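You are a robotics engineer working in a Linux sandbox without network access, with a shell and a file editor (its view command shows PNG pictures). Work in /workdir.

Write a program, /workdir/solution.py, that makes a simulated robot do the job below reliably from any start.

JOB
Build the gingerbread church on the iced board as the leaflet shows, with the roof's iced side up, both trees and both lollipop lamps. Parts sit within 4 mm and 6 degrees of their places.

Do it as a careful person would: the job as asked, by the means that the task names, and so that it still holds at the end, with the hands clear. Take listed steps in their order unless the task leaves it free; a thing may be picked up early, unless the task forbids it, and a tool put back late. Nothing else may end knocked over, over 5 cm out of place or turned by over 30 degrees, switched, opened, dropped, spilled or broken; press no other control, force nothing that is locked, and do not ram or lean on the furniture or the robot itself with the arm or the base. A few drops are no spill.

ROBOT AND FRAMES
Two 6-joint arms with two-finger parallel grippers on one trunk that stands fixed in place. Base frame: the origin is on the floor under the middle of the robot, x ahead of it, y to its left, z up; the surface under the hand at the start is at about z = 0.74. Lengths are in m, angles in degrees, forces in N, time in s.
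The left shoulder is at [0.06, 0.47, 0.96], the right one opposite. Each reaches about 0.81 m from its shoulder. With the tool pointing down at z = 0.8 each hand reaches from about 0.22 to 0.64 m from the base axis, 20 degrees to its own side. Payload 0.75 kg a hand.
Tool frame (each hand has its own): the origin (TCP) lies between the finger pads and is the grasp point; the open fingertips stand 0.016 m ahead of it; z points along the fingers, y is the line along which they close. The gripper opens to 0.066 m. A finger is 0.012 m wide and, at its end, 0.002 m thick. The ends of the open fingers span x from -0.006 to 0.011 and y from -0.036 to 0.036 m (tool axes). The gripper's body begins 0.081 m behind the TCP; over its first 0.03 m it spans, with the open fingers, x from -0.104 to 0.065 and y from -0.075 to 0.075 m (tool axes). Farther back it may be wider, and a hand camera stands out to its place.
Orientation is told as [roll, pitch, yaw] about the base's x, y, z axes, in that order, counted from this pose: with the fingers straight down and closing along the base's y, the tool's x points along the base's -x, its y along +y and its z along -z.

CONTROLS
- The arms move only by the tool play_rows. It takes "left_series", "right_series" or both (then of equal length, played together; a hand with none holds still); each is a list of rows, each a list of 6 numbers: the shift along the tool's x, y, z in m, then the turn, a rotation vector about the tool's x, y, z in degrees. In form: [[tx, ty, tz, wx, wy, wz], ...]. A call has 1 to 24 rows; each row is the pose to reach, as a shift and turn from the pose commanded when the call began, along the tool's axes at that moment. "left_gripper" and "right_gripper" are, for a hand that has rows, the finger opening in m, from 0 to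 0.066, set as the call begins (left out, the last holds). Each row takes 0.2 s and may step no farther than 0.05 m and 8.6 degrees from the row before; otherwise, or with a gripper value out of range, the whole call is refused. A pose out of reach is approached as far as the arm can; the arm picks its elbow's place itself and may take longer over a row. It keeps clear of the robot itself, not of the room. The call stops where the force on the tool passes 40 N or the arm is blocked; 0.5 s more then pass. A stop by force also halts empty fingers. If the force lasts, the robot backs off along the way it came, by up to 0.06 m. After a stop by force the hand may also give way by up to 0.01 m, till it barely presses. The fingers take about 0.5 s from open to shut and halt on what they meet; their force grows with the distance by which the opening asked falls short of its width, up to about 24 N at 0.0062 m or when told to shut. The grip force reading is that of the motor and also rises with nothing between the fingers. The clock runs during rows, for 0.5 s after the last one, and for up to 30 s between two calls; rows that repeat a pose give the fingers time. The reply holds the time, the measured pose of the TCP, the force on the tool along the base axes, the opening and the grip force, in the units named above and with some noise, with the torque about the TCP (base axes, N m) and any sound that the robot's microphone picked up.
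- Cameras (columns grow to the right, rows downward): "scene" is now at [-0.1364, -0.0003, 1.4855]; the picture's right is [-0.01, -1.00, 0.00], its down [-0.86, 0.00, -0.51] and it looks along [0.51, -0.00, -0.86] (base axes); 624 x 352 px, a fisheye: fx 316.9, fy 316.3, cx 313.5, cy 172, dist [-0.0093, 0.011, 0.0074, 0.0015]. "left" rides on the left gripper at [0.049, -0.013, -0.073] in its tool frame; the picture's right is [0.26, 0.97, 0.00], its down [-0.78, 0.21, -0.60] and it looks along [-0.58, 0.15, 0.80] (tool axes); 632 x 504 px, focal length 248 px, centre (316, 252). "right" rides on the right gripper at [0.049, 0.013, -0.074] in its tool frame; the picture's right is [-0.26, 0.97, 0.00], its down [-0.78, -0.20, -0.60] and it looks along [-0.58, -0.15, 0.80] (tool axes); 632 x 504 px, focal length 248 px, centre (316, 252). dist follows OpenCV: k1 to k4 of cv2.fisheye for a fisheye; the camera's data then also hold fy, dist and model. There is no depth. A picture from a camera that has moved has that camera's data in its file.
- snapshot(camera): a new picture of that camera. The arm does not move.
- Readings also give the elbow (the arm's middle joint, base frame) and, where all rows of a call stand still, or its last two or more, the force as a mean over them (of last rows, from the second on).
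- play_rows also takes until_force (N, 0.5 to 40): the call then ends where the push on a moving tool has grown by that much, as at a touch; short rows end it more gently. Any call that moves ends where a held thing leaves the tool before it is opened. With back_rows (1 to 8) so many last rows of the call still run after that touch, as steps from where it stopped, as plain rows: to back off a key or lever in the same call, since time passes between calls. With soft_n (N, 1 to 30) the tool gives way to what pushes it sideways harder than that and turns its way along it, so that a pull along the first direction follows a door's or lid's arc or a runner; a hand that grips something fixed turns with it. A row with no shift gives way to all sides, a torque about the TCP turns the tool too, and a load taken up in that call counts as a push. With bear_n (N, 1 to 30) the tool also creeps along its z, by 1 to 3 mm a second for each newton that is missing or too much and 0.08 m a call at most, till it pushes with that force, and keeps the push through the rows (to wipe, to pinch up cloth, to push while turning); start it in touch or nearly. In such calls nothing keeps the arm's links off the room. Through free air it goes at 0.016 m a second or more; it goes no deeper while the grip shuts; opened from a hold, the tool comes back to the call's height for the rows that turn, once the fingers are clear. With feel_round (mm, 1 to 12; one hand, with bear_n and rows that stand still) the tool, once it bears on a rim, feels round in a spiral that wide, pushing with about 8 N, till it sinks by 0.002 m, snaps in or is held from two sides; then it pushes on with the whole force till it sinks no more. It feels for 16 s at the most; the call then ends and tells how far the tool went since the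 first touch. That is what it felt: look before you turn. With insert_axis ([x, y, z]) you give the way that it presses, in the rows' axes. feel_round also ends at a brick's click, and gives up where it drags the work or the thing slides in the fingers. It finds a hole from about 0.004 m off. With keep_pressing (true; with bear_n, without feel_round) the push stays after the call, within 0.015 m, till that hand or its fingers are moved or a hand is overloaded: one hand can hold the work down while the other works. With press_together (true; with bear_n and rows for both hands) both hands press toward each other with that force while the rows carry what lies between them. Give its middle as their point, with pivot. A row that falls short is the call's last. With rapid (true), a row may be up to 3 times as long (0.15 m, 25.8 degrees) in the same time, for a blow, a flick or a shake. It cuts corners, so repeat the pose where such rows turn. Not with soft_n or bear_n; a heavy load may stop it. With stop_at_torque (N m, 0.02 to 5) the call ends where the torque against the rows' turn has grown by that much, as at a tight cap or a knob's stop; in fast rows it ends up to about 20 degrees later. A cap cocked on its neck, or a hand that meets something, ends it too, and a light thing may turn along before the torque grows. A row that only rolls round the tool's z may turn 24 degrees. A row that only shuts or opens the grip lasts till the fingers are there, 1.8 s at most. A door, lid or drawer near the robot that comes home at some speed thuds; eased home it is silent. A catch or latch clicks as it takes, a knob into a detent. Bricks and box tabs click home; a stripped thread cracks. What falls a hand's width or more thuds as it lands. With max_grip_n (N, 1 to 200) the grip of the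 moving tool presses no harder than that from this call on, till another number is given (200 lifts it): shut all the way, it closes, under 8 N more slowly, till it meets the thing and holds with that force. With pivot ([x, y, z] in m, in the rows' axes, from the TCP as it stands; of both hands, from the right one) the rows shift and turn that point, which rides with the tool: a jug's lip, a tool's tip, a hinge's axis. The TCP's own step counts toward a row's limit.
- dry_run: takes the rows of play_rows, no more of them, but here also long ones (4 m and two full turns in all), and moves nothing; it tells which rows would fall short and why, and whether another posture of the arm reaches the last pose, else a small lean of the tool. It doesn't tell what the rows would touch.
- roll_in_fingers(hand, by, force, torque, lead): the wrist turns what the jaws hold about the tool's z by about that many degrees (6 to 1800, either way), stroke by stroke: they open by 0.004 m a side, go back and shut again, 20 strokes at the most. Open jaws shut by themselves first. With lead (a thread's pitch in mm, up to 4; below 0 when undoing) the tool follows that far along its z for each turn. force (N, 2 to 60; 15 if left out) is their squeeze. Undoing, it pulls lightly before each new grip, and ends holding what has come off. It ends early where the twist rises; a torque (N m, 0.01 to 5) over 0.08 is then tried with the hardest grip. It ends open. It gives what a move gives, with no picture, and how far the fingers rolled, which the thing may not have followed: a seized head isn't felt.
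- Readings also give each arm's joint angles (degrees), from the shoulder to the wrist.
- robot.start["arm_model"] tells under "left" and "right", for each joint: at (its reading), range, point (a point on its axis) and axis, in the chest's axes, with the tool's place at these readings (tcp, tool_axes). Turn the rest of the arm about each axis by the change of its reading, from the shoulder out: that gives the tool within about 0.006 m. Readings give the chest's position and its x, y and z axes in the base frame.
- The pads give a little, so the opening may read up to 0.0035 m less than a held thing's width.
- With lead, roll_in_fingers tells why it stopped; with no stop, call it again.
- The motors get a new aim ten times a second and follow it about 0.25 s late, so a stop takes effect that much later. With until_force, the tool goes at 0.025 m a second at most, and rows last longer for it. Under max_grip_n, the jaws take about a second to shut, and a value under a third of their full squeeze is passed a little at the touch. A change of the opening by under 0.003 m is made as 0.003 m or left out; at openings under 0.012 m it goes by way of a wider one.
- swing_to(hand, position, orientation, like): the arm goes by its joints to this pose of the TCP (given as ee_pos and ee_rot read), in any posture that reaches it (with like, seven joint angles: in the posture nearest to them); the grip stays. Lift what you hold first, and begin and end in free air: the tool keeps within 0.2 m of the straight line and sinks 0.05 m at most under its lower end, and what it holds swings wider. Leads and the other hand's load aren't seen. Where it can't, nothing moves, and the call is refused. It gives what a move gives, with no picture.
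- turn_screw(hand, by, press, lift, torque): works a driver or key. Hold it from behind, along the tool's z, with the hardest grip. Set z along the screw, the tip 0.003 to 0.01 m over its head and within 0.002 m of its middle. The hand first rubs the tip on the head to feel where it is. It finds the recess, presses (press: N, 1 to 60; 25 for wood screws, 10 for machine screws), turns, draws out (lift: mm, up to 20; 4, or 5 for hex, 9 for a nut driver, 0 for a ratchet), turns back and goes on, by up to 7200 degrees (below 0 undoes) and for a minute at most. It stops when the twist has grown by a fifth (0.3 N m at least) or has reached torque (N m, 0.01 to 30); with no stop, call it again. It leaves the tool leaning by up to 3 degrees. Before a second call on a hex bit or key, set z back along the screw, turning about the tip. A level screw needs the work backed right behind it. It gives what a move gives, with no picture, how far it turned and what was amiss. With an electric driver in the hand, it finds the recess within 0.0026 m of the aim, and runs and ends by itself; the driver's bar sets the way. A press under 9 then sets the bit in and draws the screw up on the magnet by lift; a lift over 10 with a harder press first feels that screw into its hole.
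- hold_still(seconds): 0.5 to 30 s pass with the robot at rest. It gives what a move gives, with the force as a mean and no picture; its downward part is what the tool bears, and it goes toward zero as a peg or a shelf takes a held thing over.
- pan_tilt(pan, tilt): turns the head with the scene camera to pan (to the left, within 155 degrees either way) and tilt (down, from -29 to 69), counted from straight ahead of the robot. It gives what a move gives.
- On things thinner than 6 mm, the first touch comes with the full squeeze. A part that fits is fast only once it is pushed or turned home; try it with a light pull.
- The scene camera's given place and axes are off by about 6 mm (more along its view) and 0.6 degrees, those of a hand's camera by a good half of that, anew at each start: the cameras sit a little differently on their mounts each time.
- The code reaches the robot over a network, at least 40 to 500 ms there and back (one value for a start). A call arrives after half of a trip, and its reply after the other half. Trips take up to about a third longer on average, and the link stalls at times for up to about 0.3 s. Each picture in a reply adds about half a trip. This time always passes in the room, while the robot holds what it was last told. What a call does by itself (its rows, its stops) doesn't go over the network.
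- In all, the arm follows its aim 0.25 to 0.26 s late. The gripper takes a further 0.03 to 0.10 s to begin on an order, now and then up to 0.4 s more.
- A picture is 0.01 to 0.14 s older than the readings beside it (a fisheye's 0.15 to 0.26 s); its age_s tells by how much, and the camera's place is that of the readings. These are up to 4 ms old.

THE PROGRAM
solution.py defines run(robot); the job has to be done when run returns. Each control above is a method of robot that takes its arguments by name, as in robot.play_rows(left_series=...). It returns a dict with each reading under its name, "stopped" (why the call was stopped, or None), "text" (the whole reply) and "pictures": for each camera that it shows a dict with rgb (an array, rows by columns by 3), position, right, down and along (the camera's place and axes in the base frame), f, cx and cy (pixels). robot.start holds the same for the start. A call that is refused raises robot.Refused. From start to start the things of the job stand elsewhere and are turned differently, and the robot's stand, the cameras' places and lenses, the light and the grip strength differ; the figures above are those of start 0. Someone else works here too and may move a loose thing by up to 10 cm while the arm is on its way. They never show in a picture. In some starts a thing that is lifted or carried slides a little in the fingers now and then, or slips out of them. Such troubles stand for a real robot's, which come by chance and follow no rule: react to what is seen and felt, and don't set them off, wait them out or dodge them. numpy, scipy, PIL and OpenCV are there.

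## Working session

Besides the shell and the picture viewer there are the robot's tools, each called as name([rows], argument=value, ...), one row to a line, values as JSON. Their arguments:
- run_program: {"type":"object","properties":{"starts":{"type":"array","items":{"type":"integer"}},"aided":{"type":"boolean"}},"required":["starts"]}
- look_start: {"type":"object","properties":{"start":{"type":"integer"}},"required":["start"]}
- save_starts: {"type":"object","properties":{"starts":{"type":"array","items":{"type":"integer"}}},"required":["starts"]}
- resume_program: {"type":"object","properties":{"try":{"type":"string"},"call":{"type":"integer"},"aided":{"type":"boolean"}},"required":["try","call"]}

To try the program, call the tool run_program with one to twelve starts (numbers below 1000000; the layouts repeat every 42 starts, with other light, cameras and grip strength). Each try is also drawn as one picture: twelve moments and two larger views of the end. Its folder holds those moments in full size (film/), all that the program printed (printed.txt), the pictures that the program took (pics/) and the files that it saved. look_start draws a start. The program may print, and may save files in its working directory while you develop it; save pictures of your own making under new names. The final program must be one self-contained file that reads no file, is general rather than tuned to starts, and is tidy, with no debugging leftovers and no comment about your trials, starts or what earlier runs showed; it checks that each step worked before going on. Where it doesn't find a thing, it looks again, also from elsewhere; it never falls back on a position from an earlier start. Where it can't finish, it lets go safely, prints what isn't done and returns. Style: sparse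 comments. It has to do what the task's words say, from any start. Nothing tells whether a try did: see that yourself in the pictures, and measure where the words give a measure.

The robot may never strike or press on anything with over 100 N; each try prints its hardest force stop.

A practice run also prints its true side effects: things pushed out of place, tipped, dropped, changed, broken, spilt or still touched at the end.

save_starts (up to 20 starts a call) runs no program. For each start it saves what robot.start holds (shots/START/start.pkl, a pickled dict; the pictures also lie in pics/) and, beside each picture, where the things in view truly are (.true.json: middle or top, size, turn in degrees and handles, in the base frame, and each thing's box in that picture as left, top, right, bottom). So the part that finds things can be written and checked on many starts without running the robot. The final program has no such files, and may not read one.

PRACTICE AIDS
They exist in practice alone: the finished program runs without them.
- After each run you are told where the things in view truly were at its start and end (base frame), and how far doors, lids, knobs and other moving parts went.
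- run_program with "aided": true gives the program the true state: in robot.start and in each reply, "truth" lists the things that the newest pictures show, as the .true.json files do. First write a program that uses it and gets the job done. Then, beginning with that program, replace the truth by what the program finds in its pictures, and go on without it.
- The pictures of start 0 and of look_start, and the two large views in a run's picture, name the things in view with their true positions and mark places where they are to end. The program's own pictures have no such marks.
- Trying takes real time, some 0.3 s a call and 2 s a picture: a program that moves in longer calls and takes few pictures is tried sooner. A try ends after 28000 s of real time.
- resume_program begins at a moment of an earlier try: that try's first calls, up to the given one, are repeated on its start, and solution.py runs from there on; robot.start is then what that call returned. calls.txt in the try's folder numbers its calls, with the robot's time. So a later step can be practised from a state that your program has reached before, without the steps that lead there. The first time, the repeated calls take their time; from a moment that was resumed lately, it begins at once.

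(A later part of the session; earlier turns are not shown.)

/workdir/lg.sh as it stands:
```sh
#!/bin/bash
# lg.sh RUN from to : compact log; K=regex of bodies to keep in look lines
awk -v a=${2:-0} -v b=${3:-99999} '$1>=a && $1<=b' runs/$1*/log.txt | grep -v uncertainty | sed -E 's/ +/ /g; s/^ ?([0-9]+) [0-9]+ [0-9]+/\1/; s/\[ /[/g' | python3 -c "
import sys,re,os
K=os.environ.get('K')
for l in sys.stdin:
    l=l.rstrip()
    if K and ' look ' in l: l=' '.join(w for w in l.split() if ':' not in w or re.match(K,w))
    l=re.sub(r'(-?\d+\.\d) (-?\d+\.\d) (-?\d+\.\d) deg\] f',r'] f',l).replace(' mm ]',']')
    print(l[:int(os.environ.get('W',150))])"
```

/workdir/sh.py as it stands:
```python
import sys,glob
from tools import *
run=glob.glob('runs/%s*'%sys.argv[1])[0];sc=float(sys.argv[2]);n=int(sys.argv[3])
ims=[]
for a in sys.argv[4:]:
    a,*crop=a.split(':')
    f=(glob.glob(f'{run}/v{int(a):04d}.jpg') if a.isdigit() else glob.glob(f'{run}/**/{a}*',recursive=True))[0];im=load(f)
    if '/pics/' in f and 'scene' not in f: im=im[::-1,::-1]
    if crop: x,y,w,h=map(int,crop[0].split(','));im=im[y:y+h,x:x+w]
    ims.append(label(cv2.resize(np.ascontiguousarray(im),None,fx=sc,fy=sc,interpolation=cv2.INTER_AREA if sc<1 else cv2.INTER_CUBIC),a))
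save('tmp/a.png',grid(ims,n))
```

run_program(starts=[5,35,36,40], aided=true)

```text
start 5: the program ran to its end; ended at 643 s after 254 calls; force stops 0; side effects: church lamp is still touched; picture: runs/031_start5/film.png
truly, at the start (base frame, m): iced cake board middle [0.36, 0.137, 0.751], turned 93.0 degrees; gingerbread gable middle [0.46, 0.53, 0.804], turned 0.0 degrees; nave wall middle [0.46, 0.396, 0.781], turned 0.0 degrees; roof panel middle [0.29, 0.53, 0.785], turned 0.0 degrees; tower wall middle [0.484, -0.073, 0.81], turned -3.0 degrees; tower wall middle [0.478, -0.207, 0.81], turned -3.0 degrees; cookie tree half middle [0.369, -0.068, 0.779], turned -3.0 degrees; cookie tree half middle [0.363, -0.202, 0.785], turned -3.0 degrees; lollipop middle [0.25, 0.33, 0.782], turned -90.0 degrees; gingerbread gable middle [0.46, 0.464, 0.804], turned 0.0 degrees; nave wall middle [0.46, 0.33, 0.781], turned 0.0 degrees; roof panel middle [0.29, 0.464, 0.785], turned 0.0 degrees; tower wall middle [0.481, -0.139, 0.81], turned -3.0 degrees; tower wall middle [0.474, -0.273, 0.81], turned -3.0 degrees; cookie tree half middle [0.366, -0.134, 0.779], turned -3.0 degrees; cookie tree half middle [0.36, -0.267, 0.785], turned -3.0 degrees
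truly, at the end (base frame, m): iced cake board middle [0.36, 0.137, 0.751], turned 93.0 degrees; gingerbread gable middle [0.46, 0.53, 0.804], turned 0.0 degrees; nave wall middle [0.46, 0.396, 0.781], turned 0.0 degrees; roof panel middle [0.29, 0.53, 0.785], turned 0.0 degrees; tower wall middle [0.484, -0.073, 0.81], turned -3.0 degrees; tower wall middle [0.478, -0.207, 0.81], turned -3.0 degrees; cookie tree half middle [0.369, -0.068, 0.779], turned -3.0 degrees; cookie tree half middle [0.363, -0.202, 0.785], turned -3.0 degrees; lollipop middle [0.434, 0.086, 0.784], turned 98.0 degrees; gingerbread gable middle [0.46, 0.464, 0.804], turned 0.0 degrees; nave wall middle [0.46, 0.33, 0.781], turned 0.0 degrees; roof panel middle [0.29, 0.464, 0.785], turned 0.0 degrees; tower wall middle [0.481, -0.139, 0.81], turned -3.0 degrees; tower wall middle [0.474, -0.273, 0.81], turned -3.0 degrees; cookie tree half middle [0.366, -0.134, 0.779], turned -3.0 degrees; cookie tree half middle [0.36, -0.267, 0.785], turned -3.0 degrees
calls 254 real 390 s cpu 96

start 35: the program ran to its end; ended at 707 s after 275 calls; force stops 0; side effects: church lamp is still touched; picture: runs/031_start35/film.png
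truly, at the start (base frame, m): iced cake board middle [0.409, 0.14, 0.751], turned -90.0 degrees; gingerbread gable middle [0.46, 0.53, 0.804], turned 0.0 degrees; nave wall middle [0.46, 0.396, 0.781], turned 0.0 degrees; roof panel middle [0.29, 0.53, 0.785], turned 0.0 degrees; tower wall middle [0.482, -0.058, 0.81], turned -1.0 degrees; tower wall middle [0.481, -0.192, 0.81], turned -1.0 degrees; cookie tree half middle [0.367, -0.057, 0.779], turned -1.0 degrees; cookie tree half middle [0.366, -0.191, 0.785], turned -1.0 degrees; lollipop middle [0.25, 0.33, 0.782], turned -90.0 degrees; gingerbread gable middle [0.46, 0.464, 0.804], turned 0.0 degrees; nave wall middle [0.46, 0.33, 0.781], turned 0.0 degrees; roof panel middle [0.29, 0.464, 0.785], turned 0.0 degrees; tower wall middle [0.481, -0.124, 0.81], turned -1.0 degrees; tower wall middle [0.48, -0.258, 0.81], turned -1.0 degrees; cookie tree half middle [0.366, -0.123, 0.779], turned -1.0 degrees; cookie tree half middle [0.365, -0.257, 0.785], turned -1.0 degrees
truly, at the end (base frame, m): iced cake board middle [0.352, 0.141, 0.751], turned -90.0 degrees; gingerbread gable middle [0.46, 0.53, 0.804], turned 0.0 degrees; nave wall middle [0.46, 0.396, 0.781], turned 0.0 degrees; roof panel middle [0.29, 0.53, 0.785], turned 0.0 degrees; tower wall middle [0.482, -0.058, 0.81], turned -1.0 degrees; tower wall middle [0.481, -0.192, 0.81], turned -1.0 degrees; cookie tree half middle [0.367, -0.057, 0.779], turned -1.0 degrees; cookie tree half middle [0.366, -0.191, 0.785], turned -1.0 degrees; lollipop middle [0.286, 0.189, 0.784], turned -74.0 degrees; gingerbread gable middle [0.46, 0.464, 0.804], turned 0.0 degrees; nave wall middle [0.46, 0.33, 0.781], turned 0.0 degrees; roof panel middle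 [0.29, 0.464, 0.785], turned 0.0 degrees; tower wall middle [0.481, -0.124, 0.81], turned -1.0 degrees; tower wall middle [0.48, -0.258, 0.81], turned -1.0 degrees; cookie tree half middle [0.366, -0.123, 0.779], turned -1.0 degrees; cookie tree half middle [0.365, -0.257, 0.785], turned -1.0 degrees
calls 275 real 435 s cpu 107

start 36: the program ran to its end; ended at 311 s after 133 calls; force stops 0; side effects: none; picture: runs/031_start36/film.png
truly, at the start (base frame, m): iced cake board middle [0.394, 0.243, 0.751], turned -90.0 degrees; gingerbread gable middle [0.46, 0.63, 0.804], turned 0.0 degrees; nave wall middle [0.46, 0.496, 0.781], turned 0.0 degrees; roof panel middle [0.29, 0.63, 0.785], turned 0.0 degrees; tower wall middle [0.495, 0.03, 0.81], turned 0.0 degrees; tower wall middle [0.495, -0.104, 0.81], turned 0.0 degrees; cookie tree half middle [0.38, 0.03, 0.779], turned 0.0 degrees; cookie tree half middle [0.38, -0.104, 0.785], turned 0.0 degrees; lollipop middle [0.25, 0.43, 0.782], turned -90.0 degrees; gingerbread gable middle [0.46, 0.564, 0.804], turned 0.0 degrees; nave wall middle [0.46, 0.43, 0.781], turned 0.0 degrees; roof panel middle [0.29, 0.564, 0.785], turned 0.0 degrees; tower wall middle [0.495, -0.036, 0.81], turned 0.0 degrees; tower wall middle [0.495, -0.17, 0.81], turned 0.0 degrees; cookie tree half middle [0.38, -0.036, 0.779], turned 0.0 degrees; cookie tree half middle [0.38, -0.17, 0.785], turned 0.0 degrees
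truly, at the end (base frame, m): iced cake board middle [0.355, 0.243, 0.751], turned -90.0 degrees; gingerbread gable middle [0.46, 0.63, 0.804], turned 0.0 degrees; nave wall middle [0.46, 0.496, 0.781], turned 0.0 degrees; roof panel middle [0.29, 0.63, 0.785], turned 0.0 degrees; tower wall middle [0.495, 0.03, 0.81], turned 0.0 degrees; tower wall middle [0.495, -0.104, 0.81], turned 0.0 degrees; cookie tree half middle [0.38, 0.03, 0.779], turned 0.0 degrees; cookie tree half middle [0.38, -0.104, 0.785], turned 0.0 degrees; lollipop middle [0.333, 0.304, 0.758], turned -68.0 degrees; gingerbread gable middle [0.46, 0.564, 0.804], turned 0.0 degrees; nave wall middle [0.46, 0.43, 0.781], turned 0.0 degrees; roof panel middle [0.29, 0.564, 0.785], turned 0.0 degrees; tower wall middle [0.495, -0.036, 0.81], turned 0.0 degrees; tower wall middle [0.495, -0.17, 0.81], turned 0.0 degrees; cookie tree half middle [0.38, -0.036, 0.779], turned 0.0 degrees; cookie tree half middle [0.38, -0.17, 0.785], turned 0.0 degrees
Traceback (most recent call last):
  File "solution.py", line 2040, in run
    builder.build()
    ~~~~~~~~~~~~~^^
  File "solution.py", line 2087, in build
    release(s, goal, hand, height, cage * (not stick))
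    ~~~~~~~^^^^^^^^^^^^^^^^^^^^^^^^^^^^^^^^^^^^^^^^^^^
  File "solution.py", line 2058, in release
    T[:3, :3] = (T @ turn('z', heading(inv(T) @ part.pose)))[:3, :3]
                                                ^^^^^^^^^
AttributeError: 'NoneType' object has no attribute 'pose'

calls 133 real 188 s cpu 54

start 40: the program ran to its end; ended at 567 s after 238 calls; force stops 0; side effects: church lamp is still touched; picture: runs/031_start40/film.png
truly, at the start (base frame, m): iced cake board middle [0.455, 0.08, 0.751], turned -90.0 degrees; gingerbread gable middle [0.51, 0.48, 0.804], turned 0.0 degrees; nave wall middle [0.51, 0.346, 0.781], turned 0.0 degrees; roof panel middle [0.34, 0.48, 0.785], turned 0.0 degrees; tower wall middle [0.532, -0.11, 0.81], turned 0.0 degrees; tower wall middle [0.531, -0.244, 0.81], turned 0.0 degrees; cookie tree half middle [0.417, -0.109, 0.779], turned 0.0 degrees; cookie tree half middle [0.416, -0.243, 0.785], turned 0.0 degrees; lollipop middle [0.3, 0.28, 0.782], turned -90.0 degrees; gingerbread gable middle [0.51, 0.414, 0.804], turned 0.0 degrees; nave wall middle [0.51, 0.28, 0.781], turned 0.0 degrees; roof panel middle [0.34, 0.414, 0.785], turned 0.0 degrees; tower wall middle [0.531, -0.176, 0.81], turned 0.0 degrees; tower wall middle [0.53, -0.31, 0.81], turned 0.0 degrees; cookie tree half middle [0.416, -0.175, 0.779], turned 0.0 degrees; cookie tree half middle [0.415, -0.309, 0.785], turned 0.0 degrees
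truly, at the end (base frame, m): iced cake board middle [0.35, 0.081, 0.751], turned -91.0 degrees; gingerbread gable middle [0.51, 0.48, 0.804], turned 0.0 degrees; nave wall middle [0.51, 0.346, 0.781], turned 0.0 degrees; roof panel middle [0.34, 0.48, 0.785], turned 0.0 degrees; tower wall middle [0.532, -0.11, 0.81], turned 0.0 degrees; tower wall middle [0.531, -0.244, 0.81], turned 0.0 degrees; cookie tree half middle [0.417, -0.109, 0.779], turned 0.0 degrees; cookie tree half middle [0.416, -0.243, 0.785], turned 0.0 degrees; lollipop middle [0.283, 0.133, 0.784], turned 14.0 degrees; gingerbread gable middle [0.51, 0.414, 0.804], turned 0.0 degrees; nave wall middle [0.51, 0.28, 0.781], turned 0.0 degrees; roof panel middle [0.34, 0.414, 0.785], turned 0.0 degrees; tower wall middle [0.531, -0.176, 0.81], turned 0.0 degrees; tower wall middle [0.53, -0.31, 0.81], turned 0.0 degrees; cookie tree half middle [0.416, -0.175, 0.779], turned 0.0 degrees; cookie tree half middle [0.415, -0.309, 0.785], turned 0.0 degrees
calls 238 real 323 s cpu 67
```

```bash
cd /workdir; for r in runs/031*; do echo $r; W=170 ./lg.sh ${r#runs/} | grep -E "RELEASE|RESULT|FAILED|again|grip . 0|plan|!!"; done
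```

```text
runs/031_start35
40 grip l 0 -> 17.3
49 plan l [2. 3. 59.] dir [-0. -0. -1.] release [0.0 0.0 0.0 mm 0.0 -0.0 -60.0 deg]
55 grip l 0 -> 14.8
56 plan l [1. 1. 58.] dir [-0. -0. -1.] release [0.0 0.0 0.0 mm -0.0 -0.0 -0.0 deg]
78 RELEASE 1.5 3.2 width 17.8 [0.1 -0.9 2.4 mm -0.1 -0.1 0.2 deg]
83 RESULT [([0.282, 0.192, 0.784], 3, -75.0)] est [0.3 -0.2 -0.4 mm 2.2 1.6 -0.1 deg]
101 grip l 0 -> 14.6
114 RELEASE -1.5 3.2 width 17.8 [-0.5 0.5 -0.6 mm 0.0 -0.1 -0.0 deg]
119 RESULT [([0.284, 0.194, 0.784], 0, -75.0)] est [-0.2 -0.1 -0.2 mm 0.3 -0.2 -0.1 deg]
128 grip l 0 -> 16.6
139 RELEASE 1.5 0 width 17.8 [-1.0 -0.4 2.0 mm -0.0 0.1 0.0 deg]
143 RESULT [([0.286, 0.197, 0.784], 8, -74.0)] est [0.1 -0.1 -0.3 mm -4.3 -5.3 0.2 deg]
152 grip l 0 -> 14.8
164 RELEASE -1.5 0 width 17.8 [1.8 -0.0 -2.2 mm 0.1 -0.1 0.2 deg]
168 RESULT [([0.284, 0.189, 0.784], 9, -75.0)] est [-0.3 -0.2 -0.3 mm -0.1 8.6 0.8 deg]
177 grip l 0 -> 16.7
187 RELEASE 1.5 3.2 width 17.8 [0.7 1.0 2.4 mm 0.3 -0.3 0.0 deg]
192 RESULT [([0.285, 0.193, 0.784], 0, -75.0)] est [-0.0 0.2 -0.3 mm -0.8 0.3 0.7 deg]
201 grip l 0 -> 16.6
213 RELEASE -1.5 3.2 width 17.8 [-1.1 0.4 -0.7 mm 0.2 -0.2 0.2 deg]
218 RESULT [([0.282, 0.19, 0.784], 9, -73.0)] est [-0.1 -0.0 -0.2 mm 4.9 6.6 0.4 deg]
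227 grip l 0 -> 16.6
237 RELEASE 1.5 0 width 17.8 [-0.4 -0.4 1.3 mm -0.2 -0.2 -0.0 deg]
241 RESULT [([0.282, 0.197, 0.784], 9, -72.0)] est [0.8 0.3 -0.3 mm 2.8 -7.9 0.0 deg]
250 grip l 0 -> 17.3
262 RELEASE -1.5 0 width 17.8 [1.0 0.2 -1.0 mm 0.0 0.0 -0.0 deg]
266 RESULT [([0.287, 0.19, 0.784], 9, -74.0)] est [0.0 -0.2 -0.1 mm -4.4 7.1 -0.1 deg]
275 grip l 0 -> 16.6
runs/031_start36
40 grip l 0 -> 17.2
49 plan l [-3. -11. 35.] dir [0.18 0.68 -0.71] release [0.0 0.0 0.0 mm 0.0 0.0 120.0 deg]
55 grip l 0 -> 3.2
56 plan l [-3. -9. 34.] dir [0.18 0.68 -0.71] release [0.0 0.0 0.0 mm 0.0 -0.0 135.0 deg]
68 RELEASE 1.5 0.0 width 4.1 [0.5 -0.3 1.5 mm -0.1 -0.1 -0.1 deg]
72 RESULT [([0.284, 0.296, 0.784], 5, -113.0)] est [-0.2 0.0 -0.9 mm -4.6 -1.2 -0.4 deg]
81 grip l 0 -> 3.6
90 RELEASE -1.5 0.0 width 4.1 [-0.1 -0.4 -0.7 mm 0.1 0.1 0.2 deg]
94 RESULT [([0.333, 0.304, 0.758], 90, -68.0)] est [0.0 -0.0 0.0 mm -0.0 0.0 -0.0 deg]
110 grip l 0 -> 0.0
113 FAILED in close_on the fingers missed the lollipop
113 FAILED in take the fingers missed the lollipop
113 again the fingers missed the lollipop
120 grip l 0 -> 0.0
123 FAILED in close_on the fingers missed the lollipop
123 FAILED in take the fingers missed the lollipop
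123 again the fingers missed the lollipop
130 grip l 0 -> 0.0
133 FAILED in close_on the fingers missed the lollipop
133 FAILED in take the fingers missed the lollipop
133 again the fingers missed the lollipop
runs/031_start40
41 grip l 0 -> 17.2
50 plan l [11. -0. 35.] dir [-0.71 0. -0.71] release [0.0 0.0 0.0 mm 0.0 -0.0 135.0 deg]
56 grip l 0 -> 3.6
57 plan l [10. -0. 33.] dir [-0.71 0. -0.7 ] release [0.0 0.0 0.0 mm -0.0 -0.0 135.0 deg]
72 RELEASE 1.5 0.0 width 4.1 [0.3 -0.4 2.1 mm 0.2 -0.3 0.1 deg]
76 RESULT [([0.283, 0.132, 0.784], 0, 5.0)] est [-0.1 -0.4 -0.4 mm 0.2 0.0 0.9 deg]
85 grip l 0 -> 3.6
93 RELEASE -1.5 0.0 width 4.1 [0.1 -1.4 -0.4 mm -0.2 -0.1 0.1 deg]
97 RESULT [([0.283, 0.137, 0.784], 9, 7.0)] est [-0.0 0.2 -0.2 mm -2.4 6.6 1.1 deg]
106 grip l 0 -> 3.6
115 RELEASE 1.5 0 width 4.1 [0.3 -0.2 2.2 mm -0.0 -0.1 0.0 deg]
119 RESULT [([0.283, 0.136, 0.784], 3, 5.0)] est [0.5 -0.1 -0.5 mm -1.4 2.9 1.5 deg]
128 grip l 0 -> 3.4
137 RELEASE -1.5 0 width 4.1 [-0.6 -0.5 -0.4 mm -0.1 0.2 0.1 deg]
141 RESULT [([0.286, 0.137, 0.784], 10, 7.0)] est [0.0 0.1 -0.3 mm 1.6 8.9 -0.3 deg]
150 grip r 0 -> 3.4
158 RELEASE 1.5 0.0 width 4.1 [1.7 -1.2 3.7 mm -0.0 -0.3 -0.3 deg]
162 RESULT [([0.282, 0.129, 0.784], 11, 14.0)] est [-0.1 0.3 -0.7 mm 5.6 -4.6 -3.7 deg]
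173 grip l 0 -> 3.6
178 RELEASE -1.5 0.0 width 4.1 [-0.3 -0.4 -0.2 mm -0.1 -0.0 -0.2 deg]
182 RESULT [([0.286, 0.131, 0.784], 11, 15.0)] est [0.2 1.1 -0.5 mm 10.0 1.8 -1.6 deg]
192 grip l 0 -> 3.6
200 RELEASE 1.5 0 width 4.1 [0.0 -0.4 2.3 mm -0.1 0.0 -0.1 deg]
204 RESULT [([0.282, 0.134, 0.784], 2, 15.0)] est [0.2 0.4 -0.3 mm -2.4 -1.3 0.3 deg]
214 grip l 0 -> 3.6
224 RELEASE -1.5 0 width 4.1 [0.1 -1.3 -0.6 mm -0.2 0.1 -0.2 deg]
228 RESULT [([0.283, 0.134, 0.784], 0, 9.0)] est [0.1 -0.7 -0.6 mm 0.1 -0.1 0.5 deg]
238 grip l 0 -> 3.4
runs/031_start5
37 plan l [-2. -2. 59.] dir [0. -0. -1.] release [0.0 0.0 0.0 mm -0.0 -0.0 -150.0 deg]
43 grip l 0 -> 14.9
44 plan l [-2. -2. 58.] dir [-0. -0. -1.] release [0.0 0.0 0.0 mm 0.0 -0.0 -150.0 deg]
66 RELEASE 1.5 3.2 width 17.8 [-1.5 -0.8 0.3 mm -0.2 0.1 -0.0 deg]
71 RESULT [([0.427, 0.089, 0.784], 8, 101.0)] est [-0.2 -0.1 -0.5 mm 5.4 -5.2 -0.2 deg]
80 grip l 0 -> 14.9
90 RELEASE -1.5 3.2 width 17.8 [-0.9 -0.3 -0.9 mm 0.0 0.1 0.2 deg]
95 RESULT [([0.43, 0.089, 0.784], 0, 103.0)] est [-0.4 0.2 0.0 mm 0.0 -0.3 0.4 deg]
105 grip l 0 -> 14.9
113 RELEASE 1.5 0 width 17.8 [-0.0 -0.1 0.4 mm 0.1 -0.1 -0.1 deg]
117 RESULT [([0.435, 0.087, 0.784], 9, 97.0)] est [-0.7 0.2 -0.5 mm -3.6 7.6 -0.4 deg]
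127 grip l 0 -> 15.1
137 RELEASE -1.5 0 width 17.8 [0.5 0.7 -0.4 mm -0.0 0.1 -0.1 deg]
141 RESULT [([0.427, 0.091, 0.784], 9, 97.0)] est [0.4 -0.2 -0.2 mm 3.3 -8.2 0.3 deg]
149 grip l 0 -> 15.3
160 RELEASE 1.5 3.2 width 17.8 [0.7 0.0 1.9 mm 0.0 -0.3 0.0 deg]
165 RESULT [([0.43, 0.088, 0.784], 0, 97.0)] est [0.1 -0.5 -0.2 mm 0.0 0.1 0.6 deg]
174 grip l 0 -> 14.9
185 RELEASE -1.5 3.2 width 17.8 [0.3 1.6 -0.4 mm 0.3 -0.2 -0.1 deg]
190 RESULT [([0.431, 0.09, 0.784], 0, 93.0)] est [-0.1 -0.2 -0.2 mm -0.7 -0.7 0.8 deg]
201 grip l 0 -> 14.3
214 RELEASE 1.5 0 width 17.8 [0.0 0.6 2.1 mm -0.3 -0.0 0.2 deg]
218 RESULT [([0.431, 0.089, 0.784], 0, 93.0)] est [0.0 -0.1 -0.1 mm -0.6 -0.4 0.6 deg]
229 grip l 0 -> 14.7
241 RELEASE -1.5 0 width 17.8 [-0.3 0.6 -1.4 mm 0.0 0.1 0.1 deg]
245 RESULT [([0.434, 0.085, 0.784], 10, 97.0)] est [-0.2 0.3 -0.3 mm -2.0 8.2 -0.1 deg]
254 grip l 0 -> 14.9
```

```bash
cd /workdir; K='lo2|bo' ./lg.sh 031_start36 90 115; python3 sh.py 031_start36 0.5 3 93 94 $(ls runs/031_start36/v*.jpg | sed 's/.*v0*//; s/.jpg//' | awk '$1>94 && $1<110' | head -4)
```

```text
90 line l off [0.3 -0.3 0.8] f [4.3 0.1 -2.9]
90 RELEASE -1.5 0.0 width 4.1 [-0.1 -0.4 -0.7 mm 0.1 0.1 0.2 deg]
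91 grip l 16 -> 15.5
92 line l off [0.0 0.4 0.3] f [-1.4 0.5 -3.1]
93 look l bo0:58/353 lo21:46/15 lo22:11/100
94 look r bo0:68/466 lo22:17/80
94 RESULT [([0.333, 0.304, 0.758], 90, -68.0)] est [0.0 -0.0 0.0 mm -0.0 0.0 -0.0 deg]
99 look l bo0:64/570 lo22:12/92
101 look l bo0:61/539 lo22:8/89
103 look l bo0:62/509 lo22:11/104
104 confirm lollipop False true-est - (11.9s)
104 lose lollipop
106 look l bo0:61/618 lo21:72/94
107 grip l 20 -> 20.8
108 line l off [-0.1 -0.3 -0.3] f [1.6 0.6 2. ]
109 line l off [-0.0 0.1 0.1] f [1.9 0.1 1.8]
110 grip l 0 -> 0.0
112 grip l 20 -> 19.9
113 line l off [0.6 -0.3 0.6] f [-1.1 0.1 -4.5]
113 FAILED in close_on the fingers missed the lollipop
113 FAILED in take the fingers missed the lollipop
113 again the fingers missed the lollipop
```

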